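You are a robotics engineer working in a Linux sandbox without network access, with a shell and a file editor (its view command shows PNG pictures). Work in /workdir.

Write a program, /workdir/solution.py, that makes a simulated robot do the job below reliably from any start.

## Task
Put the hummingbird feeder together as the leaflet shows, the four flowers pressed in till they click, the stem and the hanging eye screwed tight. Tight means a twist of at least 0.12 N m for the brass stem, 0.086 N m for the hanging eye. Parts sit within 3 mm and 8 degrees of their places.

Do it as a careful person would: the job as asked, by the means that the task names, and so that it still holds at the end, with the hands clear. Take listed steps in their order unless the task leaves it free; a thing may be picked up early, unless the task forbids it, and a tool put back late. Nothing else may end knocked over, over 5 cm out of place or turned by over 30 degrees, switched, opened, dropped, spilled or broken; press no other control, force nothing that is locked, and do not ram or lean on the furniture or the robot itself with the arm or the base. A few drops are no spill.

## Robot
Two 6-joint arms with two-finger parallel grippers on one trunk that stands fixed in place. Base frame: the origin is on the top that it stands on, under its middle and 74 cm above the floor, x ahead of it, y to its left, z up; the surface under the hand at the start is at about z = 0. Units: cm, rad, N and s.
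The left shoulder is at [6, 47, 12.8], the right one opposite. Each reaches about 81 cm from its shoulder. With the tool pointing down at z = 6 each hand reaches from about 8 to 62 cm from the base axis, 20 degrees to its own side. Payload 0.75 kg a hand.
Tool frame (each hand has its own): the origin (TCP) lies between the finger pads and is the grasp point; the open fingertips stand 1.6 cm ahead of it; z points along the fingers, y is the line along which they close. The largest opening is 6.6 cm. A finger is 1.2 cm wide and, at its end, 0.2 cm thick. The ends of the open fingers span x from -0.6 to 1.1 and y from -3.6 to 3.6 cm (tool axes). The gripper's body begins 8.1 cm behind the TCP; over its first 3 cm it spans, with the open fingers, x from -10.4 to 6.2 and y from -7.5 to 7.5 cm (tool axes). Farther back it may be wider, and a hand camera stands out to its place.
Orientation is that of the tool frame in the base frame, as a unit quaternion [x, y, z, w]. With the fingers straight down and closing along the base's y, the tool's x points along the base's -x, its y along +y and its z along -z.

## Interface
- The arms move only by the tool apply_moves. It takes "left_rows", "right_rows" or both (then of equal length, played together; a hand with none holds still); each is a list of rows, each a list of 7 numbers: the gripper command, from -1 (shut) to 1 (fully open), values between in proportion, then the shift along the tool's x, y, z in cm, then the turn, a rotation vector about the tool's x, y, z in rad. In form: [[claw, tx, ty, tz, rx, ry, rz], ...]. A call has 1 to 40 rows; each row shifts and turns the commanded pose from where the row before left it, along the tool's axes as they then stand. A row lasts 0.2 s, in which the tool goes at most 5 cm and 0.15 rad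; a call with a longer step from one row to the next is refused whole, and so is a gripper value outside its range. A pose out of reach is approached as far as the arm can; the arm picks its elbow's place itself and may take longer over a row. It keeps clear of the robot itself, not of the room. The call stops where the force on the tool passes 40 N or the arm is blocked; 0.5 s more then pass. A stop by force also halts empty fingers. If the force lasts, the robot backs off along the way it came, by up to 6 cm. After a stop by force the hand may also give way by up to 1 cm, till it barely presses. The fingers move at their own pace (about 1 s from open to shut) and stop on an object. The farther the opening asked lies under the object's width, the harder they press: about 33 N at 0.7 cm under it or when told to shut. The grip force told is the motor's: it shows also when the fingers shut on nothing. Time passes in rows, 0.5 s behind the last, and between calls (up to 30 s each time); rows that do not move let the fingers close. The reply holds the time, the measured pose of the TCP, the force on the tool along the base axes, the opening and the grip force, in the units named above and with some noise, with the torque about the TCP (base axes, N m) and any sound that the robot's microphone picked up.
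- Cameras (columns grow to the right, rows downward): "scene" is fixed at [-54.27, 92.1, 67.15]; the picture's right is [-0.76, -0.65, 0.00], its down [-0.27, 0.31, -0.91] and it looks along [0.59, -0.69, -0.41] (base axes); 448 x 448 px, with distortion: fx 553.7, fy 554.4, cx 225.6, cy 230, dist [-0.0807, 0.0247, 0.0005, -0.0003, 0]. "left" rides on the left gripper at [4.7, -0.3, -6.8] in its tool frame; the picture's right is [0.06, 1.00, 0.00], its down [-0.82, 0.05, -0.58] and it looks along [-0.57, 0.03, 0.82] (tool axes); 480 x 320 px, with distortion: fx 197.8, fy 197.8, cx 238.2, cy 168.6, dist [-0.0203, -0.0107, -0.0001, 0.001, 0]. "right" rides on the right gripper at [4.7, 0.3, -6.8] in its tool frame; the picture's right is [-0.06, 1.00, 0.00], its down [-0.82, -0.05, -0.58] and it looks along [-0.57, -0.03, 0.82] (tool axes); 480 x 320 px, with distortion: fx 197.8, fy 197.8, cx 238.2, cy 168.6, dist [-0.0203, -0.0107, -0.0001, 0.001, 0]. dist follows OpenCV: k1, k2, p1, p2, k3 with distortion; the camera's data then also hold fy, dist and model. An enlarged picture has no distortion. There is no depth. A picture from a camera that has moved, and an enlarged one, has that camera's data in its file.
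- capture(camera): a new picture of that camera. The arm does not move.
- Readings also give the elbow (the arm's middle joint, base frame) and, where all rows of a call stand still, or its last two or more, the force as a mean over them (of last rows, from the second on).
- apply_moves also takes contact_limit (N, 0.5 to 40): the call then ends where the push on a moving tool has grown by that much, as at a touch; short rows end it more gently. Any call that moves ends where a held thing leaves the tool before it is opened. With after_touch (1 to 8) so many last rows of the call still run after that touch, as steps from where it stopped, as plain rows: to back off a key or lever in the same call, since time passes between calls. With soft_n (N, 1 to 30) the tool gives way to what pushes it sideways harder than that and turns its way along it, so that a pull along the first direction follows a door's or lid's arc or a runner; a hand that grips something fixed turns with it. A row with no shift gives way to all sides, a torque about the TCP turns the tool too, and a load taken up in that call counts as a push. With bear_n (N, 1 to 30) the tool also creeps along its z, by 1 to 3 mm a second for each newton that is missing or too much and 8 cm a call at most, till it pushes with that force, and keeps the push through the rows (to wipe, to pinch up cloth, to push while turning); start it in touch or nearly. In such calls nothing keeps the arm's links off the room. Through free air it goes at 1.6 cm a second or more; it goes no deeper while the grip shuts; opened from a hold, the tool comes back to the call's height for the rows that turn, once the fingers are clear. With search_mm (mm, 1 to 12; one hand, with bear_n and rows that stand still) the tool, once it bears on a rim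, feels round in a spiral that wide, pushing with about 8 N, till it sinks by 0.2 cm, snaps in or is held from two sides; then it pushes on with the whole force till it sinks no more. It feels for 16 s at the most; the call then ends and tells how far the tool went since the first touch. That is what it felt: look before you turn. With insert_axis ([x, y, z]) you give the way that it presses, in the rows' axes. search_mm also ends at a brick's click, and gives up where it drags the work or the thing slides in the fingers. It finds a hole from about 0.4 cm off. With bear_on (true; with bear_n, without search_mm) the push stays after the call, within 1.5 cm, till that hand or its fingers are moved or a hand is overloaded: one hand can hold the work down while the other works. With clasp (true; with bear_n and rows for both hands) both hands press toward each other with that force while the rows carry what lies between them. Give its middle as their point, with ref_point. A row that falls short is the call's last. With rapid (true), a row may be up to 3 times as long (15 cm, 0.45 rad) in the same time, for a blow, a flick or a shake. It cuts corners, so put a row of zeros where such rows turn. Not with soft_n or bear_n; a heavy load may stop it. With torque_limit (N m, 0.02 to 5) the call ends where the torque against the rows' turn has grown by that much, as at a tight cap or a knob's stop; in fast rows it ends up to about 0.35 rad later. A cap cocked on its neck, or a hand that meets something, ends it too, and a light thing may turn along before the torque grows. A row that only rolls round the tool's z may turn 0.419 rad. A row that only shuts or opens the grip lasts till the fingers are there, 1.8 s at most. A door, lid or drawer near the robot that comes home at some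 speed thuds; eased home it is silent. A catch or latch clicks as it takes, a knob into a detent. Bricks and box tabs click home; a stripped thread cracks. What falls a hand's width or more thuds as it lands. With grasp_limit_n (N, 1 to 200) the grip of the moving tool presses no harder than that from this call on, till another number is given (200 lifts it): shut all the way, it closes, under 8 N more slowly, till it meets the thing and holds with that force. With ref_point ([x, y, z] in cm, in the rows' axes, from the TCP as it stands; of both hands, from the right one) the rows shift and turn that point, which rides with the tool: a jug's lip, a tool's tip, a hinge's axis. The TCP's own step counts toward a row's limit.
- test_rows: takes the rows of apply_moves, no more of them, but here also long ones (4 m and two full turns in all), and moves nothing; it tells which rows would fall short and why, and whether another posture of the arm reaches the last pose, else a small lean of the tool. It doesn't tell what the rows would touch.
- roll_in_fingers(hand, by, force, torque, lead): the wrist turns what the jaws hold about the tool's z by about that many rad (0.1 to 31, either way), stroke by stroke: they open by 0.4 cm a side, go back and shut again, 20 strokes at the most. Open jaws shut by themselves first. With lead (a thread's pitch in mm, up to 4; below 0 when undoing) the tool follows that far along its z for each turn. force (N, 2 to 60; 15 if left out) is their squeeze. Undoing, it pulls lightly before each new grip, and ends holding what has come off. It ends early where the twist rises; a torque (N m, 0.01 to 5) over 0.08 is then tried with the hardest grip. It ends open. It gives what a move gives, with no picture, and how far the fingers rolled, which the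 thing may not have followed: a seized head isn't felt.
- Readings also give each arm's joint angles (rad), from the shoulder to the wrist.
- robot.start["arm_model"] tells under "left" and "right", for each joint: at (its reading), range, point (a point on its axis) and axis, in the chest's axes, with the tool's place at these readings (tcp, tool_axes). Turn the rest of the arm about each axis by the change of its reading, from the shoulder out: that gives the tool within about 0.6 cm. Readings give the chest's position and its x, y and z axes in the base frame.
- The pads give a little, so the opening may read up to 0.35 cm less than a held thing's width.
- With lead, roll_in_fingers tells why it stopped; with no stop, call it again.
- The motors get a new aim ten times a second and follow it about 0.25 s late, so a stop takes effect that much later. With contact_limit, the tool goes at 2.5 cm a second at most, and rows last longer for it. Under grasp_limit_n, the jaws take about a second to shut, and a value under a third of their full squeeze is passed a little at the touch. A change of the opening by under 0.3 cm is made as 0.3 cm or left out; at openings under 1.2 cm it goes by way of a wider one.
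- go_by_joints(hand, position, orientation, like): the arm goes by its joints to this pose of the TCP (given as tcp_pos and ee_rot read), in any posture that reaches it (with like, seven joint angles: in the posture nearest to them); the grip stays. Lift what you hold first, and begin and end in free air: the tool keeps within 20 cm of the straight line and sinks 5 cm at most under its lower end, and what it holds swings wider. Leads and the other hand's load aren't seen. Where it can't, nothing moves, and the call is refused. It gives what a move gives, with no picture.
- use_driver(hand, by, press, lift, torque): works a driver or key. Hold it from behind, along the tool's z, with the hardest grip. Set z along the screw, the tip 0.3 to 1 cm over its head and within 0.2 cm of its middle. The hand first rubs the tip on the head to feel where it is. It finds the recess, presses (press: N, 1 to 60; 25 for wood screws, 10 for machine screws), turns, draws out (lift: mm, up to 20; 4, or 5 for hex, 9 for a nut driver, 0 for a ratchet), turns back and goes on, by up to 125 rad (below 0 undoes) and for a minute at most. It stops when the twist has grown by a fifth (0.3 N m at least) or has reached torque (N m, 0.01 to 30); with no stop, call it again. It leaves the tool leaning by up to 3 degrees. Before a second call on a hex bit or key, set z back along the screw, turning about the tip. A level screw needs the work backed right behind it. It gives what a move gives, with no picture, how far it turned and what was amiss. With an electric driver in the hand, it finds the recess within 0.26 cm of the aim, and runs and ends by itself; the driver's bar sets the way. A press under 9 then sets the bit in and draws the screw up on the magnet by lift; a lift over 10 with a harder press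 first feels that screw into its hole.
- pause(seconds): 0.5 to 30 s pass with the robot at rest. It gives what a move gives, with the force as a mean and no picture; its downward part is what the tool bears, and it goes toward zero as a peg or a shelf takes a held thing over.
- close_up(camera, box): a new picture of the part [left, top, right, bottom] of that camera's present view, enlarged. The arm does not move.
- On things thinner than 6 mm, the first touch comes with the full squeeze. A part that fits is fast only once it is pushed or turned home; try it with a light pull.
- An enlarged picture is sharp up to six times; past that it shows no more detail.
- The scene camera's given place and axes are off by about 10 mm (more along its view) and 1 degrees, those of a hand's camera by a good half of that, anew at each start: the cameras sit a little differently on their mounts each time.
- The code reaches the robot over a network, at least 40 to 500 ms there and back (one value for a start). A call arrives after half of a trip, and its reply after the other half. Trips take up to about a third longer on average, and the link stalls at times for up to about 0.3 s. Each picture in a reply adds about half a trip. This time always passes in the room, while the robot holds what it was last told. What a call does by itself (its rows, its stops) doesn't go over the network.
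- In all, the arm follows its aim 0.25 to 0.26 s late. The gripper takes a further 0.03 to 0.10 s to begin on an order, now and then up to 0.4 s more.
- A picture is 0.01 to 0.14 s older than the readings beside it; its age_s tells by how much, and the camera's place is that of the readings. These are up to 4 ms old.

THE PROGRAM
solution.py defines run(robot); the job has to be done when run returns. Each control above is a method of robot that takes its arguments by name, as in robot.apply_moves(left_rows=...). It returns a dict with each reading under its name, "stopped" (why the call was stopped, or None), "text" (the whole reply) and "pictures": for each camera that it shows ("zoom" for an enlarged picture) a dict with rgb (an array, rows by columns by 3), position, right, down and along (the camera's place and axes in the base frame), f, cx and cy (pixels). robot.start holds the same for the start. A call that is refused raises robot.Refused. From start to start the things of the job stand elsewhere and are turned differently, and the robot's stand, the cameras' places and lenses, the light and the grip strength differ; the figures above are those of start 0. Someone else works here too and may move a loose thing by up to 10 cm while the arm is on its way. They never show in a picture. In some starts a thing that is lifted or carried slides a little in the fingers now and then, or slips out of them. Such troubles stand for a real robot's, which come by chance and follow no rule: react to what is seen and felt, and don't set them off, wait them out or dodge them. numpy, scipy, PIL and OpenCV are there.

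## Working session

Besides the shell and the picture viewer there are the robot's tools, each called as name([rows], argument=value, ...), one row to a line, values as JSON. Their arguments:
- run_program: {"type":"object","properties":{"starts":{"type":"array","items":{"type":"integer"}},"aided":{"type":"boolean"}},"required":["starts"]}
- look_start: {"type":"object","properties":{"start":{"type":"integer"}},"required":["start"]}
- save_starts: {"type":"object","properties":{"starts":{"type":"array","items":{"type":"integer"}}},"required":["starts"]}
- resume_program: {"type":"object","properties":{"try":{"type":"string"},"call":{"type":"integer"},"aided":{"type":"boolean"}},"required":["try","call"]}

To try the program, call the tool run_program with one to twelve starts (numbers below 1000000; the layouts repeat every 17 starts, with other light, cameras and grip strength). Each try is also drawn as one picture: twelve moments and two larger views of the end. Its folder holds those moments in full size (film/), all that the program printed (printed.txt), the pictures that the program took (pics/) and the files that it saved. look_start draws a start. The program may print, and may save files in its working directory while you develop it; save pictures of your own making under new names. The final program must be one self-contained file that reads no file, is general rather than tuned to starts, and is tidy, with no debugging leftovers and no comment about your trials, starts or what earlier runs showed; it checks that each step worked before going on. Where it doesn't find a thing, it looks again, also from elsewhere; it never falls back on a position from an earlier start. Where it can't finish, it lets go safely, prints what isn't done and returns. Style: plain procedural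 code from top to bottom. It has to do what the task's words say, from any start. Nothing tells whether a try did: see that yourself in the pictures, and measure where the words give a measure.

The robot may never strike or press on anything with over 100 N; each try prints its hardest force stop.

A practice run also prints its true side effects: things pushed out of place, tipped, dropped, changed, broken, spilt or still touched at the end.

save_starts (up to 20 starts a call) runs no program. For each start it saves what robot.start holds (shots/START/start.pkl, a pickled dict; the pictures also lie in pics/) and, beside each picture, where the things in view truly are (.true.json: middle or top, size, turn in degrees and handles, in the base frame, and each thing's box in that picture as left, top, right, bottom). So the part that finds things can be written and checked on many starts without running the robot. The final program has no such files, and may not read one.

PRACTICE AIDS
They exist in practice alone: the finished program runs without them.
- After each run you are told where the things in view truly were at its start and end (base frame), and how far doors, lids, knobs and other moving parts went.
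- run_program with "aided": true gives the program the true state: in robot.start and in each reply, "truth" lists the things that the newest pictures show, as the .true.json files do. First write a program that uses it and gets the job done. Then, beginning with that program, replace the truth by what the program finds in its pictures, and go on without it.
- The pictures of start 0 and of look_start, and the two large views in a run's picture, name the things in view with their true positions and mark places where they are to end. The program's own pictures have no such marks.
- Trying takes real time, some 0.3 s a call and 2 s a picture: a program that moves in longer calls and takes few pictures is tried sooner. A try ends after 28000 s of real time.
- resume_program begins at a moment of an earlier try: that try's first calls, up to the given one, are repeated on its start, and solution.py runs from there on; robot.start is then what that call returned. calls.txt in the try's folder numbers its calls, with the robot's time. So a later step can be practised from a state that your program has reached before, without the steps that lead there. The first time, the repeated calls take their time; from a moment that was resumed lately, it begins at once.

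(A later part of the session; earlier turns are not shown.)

```bash
cd /workdir && ls && cat build.sh xb.sh && cat src/a_head.py src/b_arm.py
```

```text
__pycache__
build.sh
c1.py
c2.py
cal.pkl
common.py
core.py
design.py
errs.py
fit1.pkl
fit1.py
geterr.py
ident.py
lag.py
lib0.py
m1.png
m2.png
m2.py
meas.py
mont.py
off.py
pics
runs
shots
solution.py
src
start0
stock.pkl
tab.py
tips.py
v1.py
v2.py
v3.py
v4.py
v5.py
x1.py
x10.py
x11.py
x12.py
x13.py
x14.py
x15.py
x16.py
x17.py
x2.py
x3.py
x4.py
x5.py
x6.py
x7.py
x8.py
x9.py
xb.sh
xlib.py
#!/bin/bash
# ./build.sh [extra.py]  -> dev build; ./build.sh final -> final build
cd /workdir
if [ "$1" = final ]; then cat src/[a-z]_*.py > solution.py; else cat src/[a-z]_*.py $1 src/dev.py > solution.py; fi
cat src/[a-z]_*.py > core.py
python3 -m py_compile solution.py
#!/bin/bash
cd /workdir; cat src/[a-z]_*.py errs.py xlib.py $1 src/dev.py > solution.py; python3 -m py_compile solution.py
"""Put the hummingbird feeder together: dish, cover, four flowers, stem, moat, eye.

Lengths are in cm. A pose is a pair (position, rotation matrix) in the base frame; a part's
frame has its origin in the middle of its foot and z along its axis.
"""
from functools import cache

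import cv2
import numpy as np
from scipy.ndimage import distance_transform_edt, map_coordinates
from scipy.optimize import least_squares
from scipy.spatial.transform import Rotation

HANDS = ("left", "right")
SIDE = {"left": 1.0, "right": -1.0}
UP = np.array([0.0, 0.0, 1.0])
state = {}


class Trouble(Exception):
    """A step did not work."""


def unit(v):
    return v / np.linalg.norm(v, axis=-1, keepdims=True)


def turn(vector):
    """Rotation matrix (or matrices) of a rotation vector."""
    return Rotation.from_rotvec(vector).as_matrix()


def about(axis, angle):
    return turn(np.multiply.outer(angle, np.eye(3)[axis]))


def turn_between(rot_a, rot_b):
    """Rotation vector, in the base frame, that takes rot_a to rot_b."""
    return Rotation.from_matrix(rot_b @ rot_a.T).as_rotvec()


def compose(a, b):
    return a[0] + a[1] @ b[0], a[1] @ b[1]


def inverse(a):
    return -a[1].T @ a[0], a[1].T


def shifted(pose, by):
    return pose[0] + by, pose[1]


def pointing_down(yaw, lean=(0.0, 0.0)):
    """Tool rotation with the camera facing `yaw` and the fingers leaning toward `lean` (rad)."""
    return turn([lean[1], -lean[0], 0.0]) @ about(2, yaw) @ np.diag([-1.0, 1.0, -1.0])


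# ---------------------------------------------------------------- arms

UPPER_ARM, UPPER_ARM_BEND, FOREARM, WRIST_TO_TCP = 30.594, 0.1974, 30.0, 19.97
JOINT_LOW = np.array([-3.0, -1.75, 0.15, -2.0, 0.3, -2.95])
JOINT_HIGH = np.array([3.0, 1.18, 3.0, 2.0, 2.16, 2.95])
FULL_OPENING = 6.6
SHOULDER_SAG = 0.0008  # rad for each cm of reach
SHOULDER_GIVE = 0.001  # rad for each N
JOG = np.array([0.008, 0, -0.014, -0.02, 0.022, 0.02])  # frees the joints and hardly moves the TCP


def forward(hand, q):
    """TCP position, tool rotation and elbow position at joint angles q (one set or many)."""
    waist = about(2, q[..., 0])
    elbow = state["shoulder"][hand] + UPPER_ARM * (waist @ about(1, q[..., 1] + UPPER_ARM_BEND))[..., 2]
    forearm = waist @ about(1, q[..., 1] + q[..., 2])
    rot = forearm @ about(2, q[..., 3]) @ about(1, q[..., 4]) @ about(2, q[..., 5])
    return elbow + FOREARM * forearm[..., 2] + WRIST_TO_TCP * rot[..., 2], rot, elbow


def joints_for(hand, pos, rot):
    """Joint readings that truly put the tool at this pose (or these poses); nan if out of reach."""
    wrist = pos - WRIST_TO_TCP * rot[..., 2] - state["shoulder"][hand]
    span = np.linalg.norm(wrist, axis=-1)
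    waist = np.arctan2(wrist[..., 1], wrist[..., 0])
    slope = np.arccos(wrist[..., 2] / span)
    reach = np.clip(span, 1.0, UPPER_ARM + FOREARM - 1e-6)
    upper = slope - np.arccos((reach ** 2 + UPPER_ARM ** 2 - FOREARM ** 2) / (2 * reach * UPPER_ARM))
    lower = slope + np.arccos((reach ** 2 + FOREARM ** 2 - UPPER_ARM ** 2) / (2 * reach * FOREARM))
    m = np.swapaxes(about(2, waist) @ about(1, lower), -1, -2) @ rot
    q = np.stack([waist, upper - UPPER_ARM_BEND, lower - upper + UPPER_ARM_BEND,
                  np.arctan2(m[..., 1, 2], m[..., 0, 2]), np.arccos(np.clip(m[..., 2, 2], -1, 1)),
                  np.arctan2(m[..., 2, 1], -m[..., 2, 0])], axis=-1)
    return np.where((span > reach)[..., None], np.nan, q - state["errors"][hand][:6])


def joints(hand):
    """Joint readings, signed so that both arms count alike."""
    flip = -SIDE[hand]
    return np.delete(state["reading"][hand + "_joint angles"], 2) * [flip, 1, 1, flip, 1, flip]


def aimed_joints(hand):
    return joints_for(hand, *state["aim"][hand]) + state["errors"][hand][:6]


def read_pose(hand):
    return np.array(state["reading"][hand + "_tcp_pos"], float), forward(hand, joints(hand))[1]


def corrected(hand, q, tcp):
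    """Where the tool truly is: the reading, corrected by the calibrated joint offsets."""
    pos, rot, _ = forward(hand, q + state["errors"][hand][:6])
    return pos + tcp - forward(hand, q)[0], rot


def tool_pose(hand):
    return corrected(hand, joints(hand), read_pose(hand)[0])


def opening(hand):
    return state["reading"][hand + "_grip_width"]


def reach_of(hand, pos):
    return np.linalg.norm((pos - state["shoulder"][hand])[..., :2], axis=-1)


def push(hand):
    """Downward push in N as the shoulder feels it; the other joints' friction drops out."""
    reading, pos = state["reading"], read_pose(hand)[0]
    torque = np.cross(pos - state["shoulder"][hand], reading[hand + "_wrist_force"])
    torque += 100 * np.array(reading[hand + "_moment"])
    return -torque @ about(2, joints(hand)[0])[:, 1] / reach_of(hand, pos)


def play(hand, aims, rest=1, **options):
    """Command the tool through a list of poses; returns why it was stopped, if it was."""
    rows, (pos, rot) = [], state["aim"][hand]
    claw = 2 * state["claw"][hand] / FULL_OPENING - 1
    for next_pos, next_rot in aims:
        rows.append([claw, *(rot.T @ (next_pos - pos)), *(rot.T @ turn_between(rot, next_rot))])
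        pos, rot = next_pos, next_rot
    rows += [[claw, 0, 0, 0, 0, 0, 0]] * rest
    state["aim"][hand] = pos, rot
    for first in range(0, len(rows), 40):
        batch = np.array(rows[first:first + 40], float).tolist()
        reply = state["reading"] = state["robot"].apply_moves(**{hand + "_rows": batch}, **options)
        state["heard"] += [line for line in reply["text"].splitlines() if line.startswith("heard")]
        if reply["stopped"]:
            state["aim"] = {each: read_pose(each) for each in HANDS}
            return reply["stopped"]
    return None


def between(start, end, step, swing=0.12):
    """Evenly spaced poses on the straight way from one pose to another."""
    shift, spin = end[0] - start[0], turn_between(start[1], end[1])
    count = int(np.ceil(max(np.linalg.norm(shift) / step, np.linalg.norm(spin) / swing, 1e-6)))
    return [(start[0] + shift * i / count, turn(spin * i / count) @ start[1]) for i in range(1, count + 1)]


def drive(hand, route, rest=1, **options):
    """Command the arm through a list of joint angles."""
    if np.isnan(route).any():
        raise Trouble("a pose is out of the %s arm's reach" % hand)
    aims = [state["aim"][hand]]
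    for pose in zip(*forward(hand, np.array(route))[:2]):
        aims += between(aims[-1], pose, 4.0, 0.145)
    stopped = play(hand, aims[1:], rest, **options)
    if stopped:
        raise Trouble("the %s arm was stopped: %s" % (hand, stopped))


def with_lag(hand, route, lag):
    """Commands for a route: the joints trail them, and the shoulder much more so when it lifts."""
    lag = np.tile(lag, (len(route), 1))
    lifting = np.diff(route[:, 1], prepend=joints(hand)[1]) < 0
    sag = -SHOULDER_SAG * reach_of(hand, forward(hand, route)[0])
    lag[:, 1] = np.where(lifting, np.minimum(lag[:, 1], sag), np.maximum(lag[:, 1], -0.006))
    return route + lag


def straight(hand, start, goal, step=1.5):
    """Joint angles along the straight way between two true poses."""
    return joints_for(hand, *map(np.array, zip(*between(start, goal, step))))


def go(hand, goal, step=1.5):
    drive(hand, with_lag(hand, straight(hand, tool_pose(hand), goal, step), aimed_joints(hand) - joints(hand)))


def raised(hand, pose, by):
    """The pose that the shoulder alone lifts this one to."""
    q = joints_for(hand, *pose) + state["errors"][hand][:6]
    q[1] -= by / reach_of(hand, pose[0])
    return forward(hand, q)[:2]


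def landing(hand, point, height):
    """The pose that the shoulder alone takes the tool to, for a point of it to be at this height."""
    pos, rot = tool_pose(hand)
    shoulder, waist = state["shoulder"][hand], about(2, joints(hand)[0] + state["errors"][hand][0])
    outward, _, up = (pos + rot @ point - shoulder) @ waist
    swing = turn(waist[:, 1] * (np.arctan2(up, outward) - np.arcsin((height - shoulder[2]) / np.hypot(up, outward))))
    return shoulder + swing @ (pos - shoulder), swing @ rot


def settle(hand, goal, point, within=0.07):
    """Set all joints but the shoulder so that a point of the tool will land on its goal. The joints stick,
    so each try jogs them loose and lets them arrive from the same side."""
    target = goal[0] + goal[1] @ point
    for attempt in range(14):
        pos, rot = landing(hand, point, target[2])
        off = joints_for(hand, *goal) - joints_for(hand, pos, rot)
        off[1] = 0
        if np.linalg.norm(pos + rot @ point - target) < within * (1 + attempt / 10) and abs(off).max() < 0.02:
            return
        if attempt:
            state["trail"][hand] += off / min(attempt, 2)
        aim = joints(hand) + off + state["trail"][hand]
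        aim[1] = aimed_joints(hand)[1]
        drive(hand, [aim + JOG, aim + JOG, aim])


def sink(hand, point, height, limit, step=0.15):
    """Lower a point of the tool by the shoulder alone, which keeps it from straying.
    False if the hand bears with limit N before it is at that height."""
    for _ in range(50):
        pos, rot = tool_pose(hand)
        gap = (pos + rot @ point)[2] - height
        if gap < 0.07 or push(hand) >= limit:
            break
        aim = aimed_joints(hand)
        aim[1] = max(aim[1], joints(hand)[1] - 0.008) + min(step, max(0.7 * gap, 0.1)) / reach_of(hand, pos)
        drive(hand, [aim])
    return gap < 0.07


def set_claw(hand, width, **options):
    state["claw"][hand] = float(np.clip(width, 0, FULL_OPENING))
    play(hand, [], **options)


def roll(hand, angle, point, step=0.4, **options):
    """Roll the wrist about a point of the tool; returns why it was stopped, if it was."""
    pos, rot = state["aim"][hand]
    rots = rot @ about(2, np.linspace(0, angle, int(abs(angle) / step) + 2)[1:])
    stopped = play(hand, [(pos, r) for r in rots], ref_point=list(map(float, point)), **options)
    if not stopped:
        state["aim"][hand] = pos + (rot - rots[-1]) @ point, rots[-1]
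    return stopped


def bear(hand, force):
    """Set the shoulder to push down with about this many N; its friction holds it between -5 and 4."""
    aim = aimed_joints(hand)
    aim[1] += np.clip(force - push(hand), -25, 15) * SHOULDER_GIVE
    drive(hand, [aim], rest=0)


def sweep(hand, q_from, q_to):
    """Joint angles along an arc round the shoulder, with height and reach changing evenly."""
    ends = forward(hand, np.array([q_from, q_to]) + state["errors"][hand][:6])[0] - state["shoulder"][hand]
    angle, reach = np.arctan2(ends[:, 1], ends[:, 0]), np.hypot(ends[:, 0], ends[:, 1])
    length = np.linalg.norm([np.ptp(angle) * reach.max(), np.ptp(reach), np.ptp(ends[:, 2])])
    change = q_to - q_from
    swing = abs(change[[0, 3, 5]]).sum() + abs(change[[1, 2, 4]].sum())
    count = int(max(length / 2.0, swing / 0.09)) + 2
    share = (1 - np.cos(np.linspace(0, np.pi, count + 1))) / 2
    rot = forward(hand, q_from + np.outer(share, change) + state["errors"][hand][:6])[1]
    angle, reach, height = (np.interp(share, [0, 1], v) for v in (angle, reach, ends[:, 2]))
    pos = np.column_stack([reach * np.cos(angle), reach * np.sin(angle), height]) + state["shoulder"][hand]
    return joints_for(hand, pos, rot)[1:]


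def follow(hand, route):
    drive(hand, with_lag(hand, route, np.zeros(6)), rest=2)
```

```bash
cd /workdir && cat src/c_pictures.py src/d_shapes.py src/e_fitting.py
```

```text
# ---------------------------------------------------------------- pictures

def make_view(hand, picture):
    """A picture without distortion, with its colour maps and the arm's posture."""
    rgb = picture["rgb"]
    lens = np.array([[picture["f"], 0, picture["cx"]], [0, picture.get("fy", picture["f"]), picture["cy"]], [0, 0, 1]])
    if "dist" in picture:
        maps = cv2.initUndistortRectifyMap(lens, np.array(picture["dist"], float), None, lens, rgb.shape[1::-1], cv2.CV_32F)
        rgb = cv2.remap(rgb, *maps, cv2.INTER_CUBIC, borderMode=cv2.BORDER_REPLICATE)
    axes = np.column_stack([picture["right"], picture["down"], picture["along"]])
    return {"hand": hand, "q": joints(hand), "lens": lens, "opening": opening(hand), "zoom": max(1.0, lens[0, 0] / 210),
            "rgb": cv2.GaussianBlur(rgb.astype(np.float32), (0, 0), 0.6), "tcp": read_pose(hand)[0],
            "read": (np.array(picture["position"], float), Rotation.from_matrix(axes).as_matrix())}


def capture(hand):
    return make_view(hand, state["robot"].capture(camera=hand)["pictures"][hand])


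def true_cameras(hand, q, pos, rot, errors):
    """Camera poses as read (one or many), corrected by joint offsets and the mount's error."""
    read_pos, read_rot, _ = forward(hand, q)
    true_pos, true_rot, _ = forward(hand, q + errors[:6])
    back = np.swapaxes(read_rot, -1, -2)
    offset = back @ (pos - read_pos)[..., None] + errors[6:9, None]
    return true_pos + (true_rot @ offset)[..., 0], true_rot @ turn(errors[9:]) @ back @ rot


def camera(view):
    if "camera" not in view:
        view["camera"] = true_cameras(view["hand"], view["q"], *view["read"], state["errors"][view["hand"]])
    return view["camera"]


def tool_at(view):
    return corrected(view["hand"], view["q"], view["tcp"])


def project(view, points, pose=None):
    """Pixels of base-frame points; far outside the picture for points behind the camera."""
    pos, rot = pose or camera(view)
    image = (points - pos) @ rot @ view["lens"].T
    return np.where(image[..., 2:] > 1, image[..., :2] / np.maximum(image[..., 2:], 1), -9999.0)


def at_height(view, pixels, z):
    """Where the rays through these pixels meet a level plane."""
    pos, rot = camera(view)
    rays = np.concatenate([pixels, np.ones_like(pixels[..., :1])], axis=-1) @ np.linalg.inv(view["lens"]).T @ rot.T
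    return pos + rays * (z - pos[2]) / np.minimum(rays[..., 2:], -0.05)


def sample(image, pixels, outside=np.nan):
    return map_coordinates(image, np.moveaxis(pixels, -1, 0)[::-1], order=1, cval=outside, output=np.float32)


def tints(rgb):
    """Log ratios red/green and green/blue, and log brightness."""
    red, green, blue = np.moveaxis(np.log(rgb + 8), -1, 0)
    return red - green, green - blue, np.maximum(red, green)


def learn_wood(hand, views):
    """Note how this camera renders the table top; all colours are judged against it."""
    warm, gold, light = np.concatenate([np.reshape(tints(v["rgb"]), (3, -1))[:, ::7] for v in views], axis=1)
    wood = (warm > 0.08) & (warm < 0.45) & (gold > 0.2) & (gold < 0.8) & (light > 4.4)
    state["wood"][hand] = np.median([warm[wood], gold[wood], light[wood]], axis=1)


def surfaces(warm, gold, light):
    """Maps that are above zero where tints, taken against the wood's, show each kind of surface."""
    return {"yellow": np.minimum(gold - 0.3, warm + 0.4),
            "brass": np.minimum(gold - 0.15, warm + 0.4),
            "green": np.minimum(-0.42 - warm, gold + 0.45),
            "red": np.minimum(warm - 0.7 * gold - 0.24, light + 1.5),
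            "pale": np.min([-0.15 - gold, light + 0.9, 0.15 - warm], axis=0),
            "wood": np.min([0.25 - gold, gold + 0.15, 0.22 - warm, warm + 0.3, light + 1.0], axis=0)}


def against_wood(view):
    return np.array(tints(view["rgb"])) - state["wood"][view["hand"]][:, None, None]


def colours(view):
    if "colours" not in view:
        view["colours"] = surfaces(*against_wood(view))
    return view["colours"]


def finger_mask(view):
    """True where the fingers, at their present opening, cover the picture."""
    if "fingers" not in view:
        pos, rot = tool_at(view)
        mask = np.zeros(view["rgb"].shape[:2], np.uint8)
        for finger in finger_points(view["opening"]):
            points = pos + finger[finger[:, 2] > -6.5] @ rot.T
            cam_pos, cam_rot = camera(view)
            pixels = project(view, points[(points - cam_pos) @ cam_rot[:, 2] > 1.2])
            cv2.fillConvexPoly(mask, cv2.convexHull(pixels.round().astype(np.int32)), 1)
        grow = 2 * int(view["lens"][0, 0] / 100) + 1
        view["fingers"] = cv2.dilate(mask, np.ones((grow, grow))) > 0
    return view["fingers"]


def in_sight(view, points, pixels):
    """Which points lie in the picture and are hidden neither by the fingers nor by what they hold."""
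    pos, rot = tool_at(view)
    local = (points - pos) @ rot
    mask = finger_mask(view)
    inside = np.all((pixels > 3) & (pixels < np.subtract(mask.shape[::-1], 4)), axis=1)
    x, y = np.where(inside, pixels.T, 0).astype(int)
    between = (abs(local[:, 1]) < view["opening"] / 2 - 0.05) & (local[:, 2] < 1.5)
    return inside & (between | ~mask[y, x]) & ~view.get("covered", np.zeros_like(mask))[y, x]


def finger_points(width):
    """Points on the outline of each finger, in the tool frame."""
    points = []
    for z in (1.55, 0.6, -0.5, -1.7, -3.0, -4.2, -6.0, -7.5):
        half, thick = min(0.5 + 0.42 * (1.55 - z), 2.85), min(0.22 + 0.38 * (1.55 - z), 2.3)
        points += [(0.3 + x, width / 2 + y, z) for x in (-half, 0, half) for y in (0, thick)]
    return np.array(points), np.array(points) * [1, -1, 1]


def blobs(view, score, z):
    """Whole patches where score is above zero: middle pixel, area at height z, fill, share of wood round them."""
    fine = cv2.resize(score, None, fx=3, fy=3, interpolation=cv2.INTER_LINEAR) > 0
    hidden, wood = finger_mask(view).astype(np.float32), colours(view)["wood"]
    pos, rot = camera(view)
    found = []
    for outline in cv2.findContours(fine.astype(np.uint8), cv2.RETR_EXTERNAL, cv2.CHAIN_APPROX_SIMPLE)[0]:
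        hull = cv2.convexHull(outline)
        moments = cv2.moments(hull)
        if moments["m00"] < 90:
            continue
        middle = (np.array([moments["m10"], moments["m01"]]) / moments["m00"] + 0.5) / 3 - 0.5
        rim = (hull[:, 0] + 0.5) / 3 - 0.5
        ray = at_height(view, middle, z) - pos
        if sample(hidden, rim + 2 * unit(rim - middle), 1).max() > 0 or ray[2] > -0.45 * np.linalg.norm(ray):
            continue
        depth = ray @ rot[:, 2]
        found.append({"pixel": middle, "fill": cv2.contourArea(outline) / moments["m00"],
                      "area": moments["m00"] / 9 * (depth / view["lens"][0, 0]) ** 2 * depth / np.linalg.norm(ray),
                      "on wood": np.mean(sample(wood, rim + 4 * unit(rim - middle), 0) > 0)})
    return found


# ---------------------------------------------------------------- shapes

# Cross sections (radius, height) of the parts, which are round but for the details in part_edges.
SECTIONS = {
    "dish": [[(0, 0.25), (0.9, 0.25), (0.9, 4.4), (0.7, 4.7), (0.3, 4.7), (0.3, 5.9), (0, 5.9)]],
    "cover": [[(0.98, 0.9), (2, 0.9), (2, 0), (7.6, 0), (7.6, 0.9), (7.4, 1.1), (1.72, 1.1), (1.72, 2.7), (0.98, 2.7)],
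              [(9.15, 0), (9.55, 0), (9.55, 0.5), (9.15, 0.5)]],
    "flower": [[(0, 0), (0.33, 0), (0.46, 0.88), (0.85, 0.95), (1.2, 1.45), (1.3, 2.1), (1.2, 2.1), (1.05, 1.5),
                (0.52, 1.15), (0.52, 1.9), (0.19, 2.05), (0.19, 1.2), (0, 1.2)]],
    "stem": [[(0.3, 0), (1.35, 0), (1.35, 1.4), (0.7, 1.4), (0.7, 8.5), (0.3, 8.5), (0.3, 11.4), (0, 11.4), (0, 1), (0.3, 1)]],
    "moat": [[(0.35, 0), (2.5, 0), (2.7, 2), (2.4, 2), (2.3, 0.3), (0.8, 0.3), (0.8, 2), (0.35, 2)]],
    "eye": [[(0.3, 0), (0.95, 0), (0.95, 1.6), (0, 1.6), (0, 0.9), (0.3, 0.9)]]}
DISH_WALL = [(6.4, 0.25), (6.7, 0), (7.0, 2.7), (6.8, 2.7)]  # clear, so it hides nothing
PETALS = (1.485, 0.155, 2.15)  # mean radius, its swing and the height of the flower's rim
RING = (1.17, 0.23, 2.9)  # the eye's ring: radius, the wire's radius and the height of its middle
PORT_RADIUS, PORTS = 0.5, 4.7 * about(2, np.arange(4) * np.pi / 2)[:, :, 0] + 1.1 * UP
LENGTH = {"dish": 5.9, "cover": 2.7, "flower": 2.2, "stem": 11.4, "moat": 2.0, "eye": 4.3}
RADIUS = {"dish": 7.0, "cover": 9.6, "flower": 1.5, "stem": 1.35, "moat": 2.7, "eye": 1.4}
COLOUR = {"dish": "pale", "cover": "red", "flower": "yellow", "stem": "brass", "moat": "green", "eye": "brass"}
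SYMMETRY = {"cover": 4, "flower": 5, "eye": 2}
CELL = 0.05


def circle(radius, height, count=None):
    angle = np.linspace(0, 2 * np.pi, count or int(14 + 22 * np.sqrt(radius)), endpoint=False)
    return np.column_stack([radius * np.cos(angle), radius * np.sin(angle), np.full_like(angle, height)])


def crease(points):
    """Edge rows (point, direction, radius, slope, side) of a sharp closed edge."""
    along = unit(np.roll(points, -1, axis=0) - np.roll(points, 1, axis=0))
    return np.column_stack([points, along, np.tile([0, 0, 1], (len(points), 1))])


def flanks(points, along, radius, slope):
    """Edge rows of both outlines of a round surface whose axis runs through these points."""
    rows = np.column_stack([points, np.broadcast_to(along, points.shape), radius + 0 * points[:, 0], slope + 0 * points[:, 0]])
    return np.vstack([np.column_stack([rows, np.full(len(rows), side)]) for side in (-1, 1)])


def petals():
    points = circle(1, 0, 60)
    return points * (PETALS[0] + PETALS[1] * np.cos(5 * np.arctan2(points[:, 1:2], points[:, :1]))) + PETALS[2] * UP


def ring():
    return circle(RING[0], 0, 40)[:, [0, 2, 1]] + RING[2] * UP


def part_edges(kind):
    rows = []
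    for section in map(np.array, SECTIONS[kind] + [DISH_WALL] * (kind == "dish")):
        sides = np.roll(section, -1, axis=0) - section
        bends = np.sum(unit(sides) * unit(np.roll(sides, 1, axis=0)), axis=1)
        for (radius, z), (out, up), bend in zip(section, sides, bends):
            if radius > 0 and bend < 0.75 and not (kind == "flower" and z > 2.05):
                rows.append(crease(circle(radius, z)))
            if radius > 0 and up > 0.25:
                share = np.linspace(0, 1, int(3 + 5 * up ** 0.7))[1:-1]
                rows.append(flanks(np.outer(z + up * share, UP), UP, radius + out * share, -out / up))
    if kind == "cover":
        rows += [crease(circle(PORT_RADIUS, 0) + port) for port in PORTS]
        for spoke in about(2, np.pi / 4 + np.arange(4) * np.pi / 2):
            rows.append(flanks(np.outer([7.9, 8.3, 8.7], spoke[:, 0]) + 0.25 * UP, spoke[:, 0], 0.27, 0))
    if kind == "flower":
        rows.append(crease(petals()))
    if kind == "eye":
        rows.append(flanks(ring(), crease(ring())[:, 3:6], RING[1], 0))
    return np.vstack(rows)


@cache
def skin(kind):
    """Points all over a part's surface."""
    step, points = max(LENGTH[kind], 2 * RADIUS[kind]) / 40, []
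    for section in map(np.array, SECTIONS[kind] + [DISH_WALL + [(0, 0)]] * (kind == "dish")):
        for start, end in zip(section, np.roll(section, -1, axis=0)):
            for radius, z in np.linspace(start, end, int(np.linalg.norm(end - start) / step) + 1, endpoint=False):
                points.append(circle(radius, z, int(6.3 * radius / step) + 1))
    if kind == "flower":
        points += [petals() * [share, share, 1] for share in (0.9, 0.95, 1)]
    if kind == "eye":
        points += [ring() + RING[1] * way for way in np.vstack([np.eye(3), -np.eye(3)])]
    return np.vstack(points)


@cache
def shape(*stack):
    """Edges and cross-section map of parts (kind, height) that share an axis."""
    edges, solid = [], np.zeros((int(20 / CELL), int(10 / CELL)), np.uint8)
    for kind, z in stack:
        rows = part_edges(kind) + z * np.eye(9)[2]
        edges.append(rows[rows[:, 2] > 3] if kind == "dish" and len(stack) > 1 else rows)
        for section in SECTIONS[kind]:
            cv2.fillPoly(solid, [np.round(np.add(section, [0, z + 0.5]) / CELL).astype(np.int32)], 1)
    return {"stack": stack, "edges": np.vstack(edges), "solid": cv2.erode(solid, np.ones((3, 3))) > 0,
            "middle": UP * (stack[0][1] + LENGTH[stack[0][0]] / 2)}


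def single(kind):
    return shape((kind, 0))


# ---------------------------------------------------------------- fitting shapes to pictures

def outline(model, pose, view, anywhere=False):
    """The edge points of a shape that the camera sees: points, normals of their sight planes, pixels,
    normals in the picture, pixels per cm along these, and which rows of the shape they are."""
    cam_pos, cam_rot = camera(view)
    lens = (cam_pos - pose[0]) @ pose[1]
    points, axis, (radius, slope, side) = model["edges"][:, :3], model["edges"][:, 3:6], model["edges"].T[6:, :, None]
    along = np.sum((points - lens) * axis, axis=1, keepdims=True)
    across = points - lens - along * axis
    cos = -(slope * along + radius) / np.linalg.norm(across, axis=1, keepdims=True)
    out = cos * unit(across) + side * np.sqrt(np.maximum(1 - cos ** 2, 1e-6)) * np.cross(axis, unit(across))
    points, normals = points + radius * out, unit(out + slope * axis) @ pose[1].T
    sight = points + np.geomspace(0.1, 14, 26)[:, None, None] * unit(lens - points)
    cells = np.stack([np.hypot(sight[..., 0], sight[..., 1]), sight[..., 2] + 0.5], axis=-1) / CELL
    cells = np.clip(cells + 0.5, 0, np.subtract(model["solid"].shape[::-1], 1)).astype(int)
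    points = points @ pose[1].T + pose[0]
    pixels = project(view, points)
    rows = np.flatnonzero(~model["solid"][cells[..., 1], cells[..., 0]].any(axis=0) & (abs(cos[:, 0]) < 0.97)
                          & (pixels[:, 0] > -999 if anywhere else in_sight(view, points, pixels)))
    flat = normals[rows] @ cam_rot[:, :2]
    scale = view["lens"][0, 0] / np.linalg.norm(flat, axis=1) / ((points[rows] - cam_pos) @ cam_rot[:, 2])
    return points[rows], normals[rows], pixels[rows], unit(flat), scale, rows


def middle_of(model, pose):
    return pose[0] + pose[1] @ model["middle"]


def nearest_edges(view, pixels, normals, reach):
    """Offsets along the normals to the best edge within about reach pixels, and how clear each is (0 to 1)."""
    step = max(0.5, reach / 10, 0.3 * view["zoom"])
    offsets = step * np.arange(-int(2 * reach / step) - 3, int(2 * reach / step) + 4)
    strips = (pixels[:, None] + offsets[:, None] * normals[:, None])
    beside = 0.7 * view["zoom"] * normals[:, None, ::-1] * [1, -1]
    colour = sum(cv2.remap(view["rgb"], np.float32(strips + k * beside), None, cv2.INTER_LINEAR,
                           borderMode=cv2.BORDER_REPLICATE) for k in (-1, 0, 1)) / 3
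    change = np.linalg.norm(colour[:, 2:] - colour[:, :-2], axis=2) * view["zoom"] / step
    change /= np.sqrt(np.linalg.norm(colour[:, 1:-1], axis=2) + 40)
    before, here, after = change[:, :-2], change[:, 1:-1], change[:, 2:]
    peaks = offsets[2:-2] + step * (after - before) / np.maximum(4 * here - 2 * before - 2 * after, 1e-6)
    clear = np.where((here > before) & (here >= after), here ** 2 / (here ** 2 + 1), 0)
    best = np.arange(len(pixels)), np.argmax(clear * np.exp(-0.5 * (peaks / reach) ** 2), axis=1)
    return np.where(clear[best] > 0, peaks[best], 0), clear[best]


def fit(model, pose, views, shift, twist, reach=3.0):
    """The pose that lays a shape's edges on those of the pictures, and the share of its edges that are found.
    shift and twist say how far off the given pose may be, along and about the base axes."""
    expected, middle = pose, middle_of(model, pose)
    stiffness = 1 / np.concatenate([np.broadcast_to(shift, 3), np.broadcast_to(twist, 3)]) ** 2
    for reach in np.geomspace(reach, 0.7, 9):
        centre = middle_of(model, pose)
        matrix = np.diag(stiffness)
        pull = -stiffness * np.concatenate([centre - middle, turn_between(expected[1], pose[1])])
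        found = []
        for view in views:
            points, normals, pixels, flat, scale, _ = outline(model, pose, view)
            if len(points) > 5:
                noise = view["zoom"] ** 0.7
                off, clear = nearest_edges(view, pixels, flat, reach * noise)
                weight = clear / (1 + (off / (0.7 * reach * noise)) ** 2) ** 2
                slopes = np.column_stack([normals, np.cross(points - centre, normals)]) * scale[:, None]
                matrix += slopes.T * weight @ slopes / (1.5 * noise) ** 2
                pull += slopes.T * weight @ off / (1.5 * noise) ** 2
                found += list(clear * np.exp(-0.5 * (off / noise) ** 2))
        change = np.linalg.solve(matrix, pull)
        rot = turn(change[3:]) @ pose[1]
        pose = centre + change[:3] - rot @ model["middle"], rot
    return pose, sum(found) / (len(found) + 10)


def clues(view, colour, step):
    """A coarse map, in cells of step pixels, of the edges' direction (doubled), the colour's match and what is in sight."""
    small = [cv2.resize(np.float32(image), None, fx=1 / step, fy=1 / step, interpolation=cv2.INTER_AREA)
             for image in (view["rgb"], colours(view)[colour], finger_mask(view) | view.get("covered", False))]
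    level = np.sqrt(np.linalg.norm(small[0], axis=2, keepdims=True) + 40)
    slope = (cv2.Sobel(small[0], -1, 1, 0) + 1j * cv2.Sobel(small[0], -1, 0, 1)) / level / 4
    doubled = (slope ** 2).sum(axis=2) / ((abs(slope) ** 2).sum(axis=2) + 2)
    field = np.dstack([doubled.real, doubled.imag, np.tanh(small[1] / 0.1), np.ones_like(small[1])]) * (small[2] < 0.3)[..., None]
    return np.pad(cv2.GaussianBlur(np.float32(field), (0, 0), 0.6), ((1, 1), (1, 1), (0, 0)))


def search(model, poses, view, within, level=UP):
    """Slide each pose, by up to within cm across the level, to where it suits the picture best.
    Returns (score, pose), the best first."""
    kind, height = model["stack"][0]
    cam_pos, cam_rot = camera(view)
    per_cm = view["lens"][0, 0] / max((middle_of(model, poses[0]) - cam_pos) @ cam_rot[:, 2], 3)
    step = max(1.0, per_cm * max(0.07 * np.sqrt(RADIUS[kind]), within / 20))
    field = clues(view, COLOUR[kind], step)
    span = int(within * per_cm / step)
    offsets = np.argwhere(np.hypot(*np.ogrid[-span:span + 1, -span:span + 1]) <= span) - span

    def under(cells):
        x, y = np.moveaxis(np.clip(cells + offsets[:, None] + 1, 0, np.subtract(field.shape[1::-1], 1)), -1, 0)
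        return field[y, x]

    found = []
    for pose in poses:
        pixels, flat = outline(model, pose, view, anywhere=True)[2:4]
        some = slice(None, None, len(pixels) // 200 + 1)
        doubled, edges = (flat[some] @ [1, 1j]) ** 2, under(((pixels[some] + 0.5) // step).astype(int))
        score = (edges[..., 0] @ doubled.real + edges[..., 1] @ doubled.imag) / (edges[..., 3].sum(axis=1) + 0.15 * len(doubled) + 1)
        cells = (project(view, (skin(kind) + height * UP) @ pose[1].T + pose[0]) + 0.5) // step
        cells = np.unique(cells @ [1, 1j])
        area = under(np.column_stack([cells.real, cells.imag]).astype(int)[::len(cells) // 150 + 1])
        score += 0.4 * area[..., 2].sum(axis=1) / (area[..., 3].sum(axis=1) + 0.15 * area.shape[1])
        middle = middle_of(model, pose)
        ray = cam_rot @ np.linalg.solve(view["lens"], np.append(project(view, middle) + step * offsets[score.argmax()], 1))
        found.append((score.max(), shifted(pose, cam_pos + ray * ((middle - cam_pos) @ level) / (ray @ level) - middle)))
    return sorted(found, key=lambda each: -each[0])


def locate(model, poses, views, within, shift, twist, level=UP):
    """The best fit near any of these poses, and its score."""
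    found = search(model, poses, views[0], within, level)
    if within > 1:
        found = search(model, [pose for _, pose in found[:6]], views[0], within / 3, level)
    fits = [fit(model, pose, views, shift, twist) for _, pose in found[:3]]
    return max(fits, key=lambda each: each[1])


def spun(pose, kind, step):
    """A pose with all the turns about the part's axis that look different."""
    span = 2 * np.pi / SYMMETRY[kind] if kind in SYMMETRY else step
    return [(pose[0], pose[1] @ about(2, angle)) for angle in np.arange(0, span - 1e-6, step)]
```

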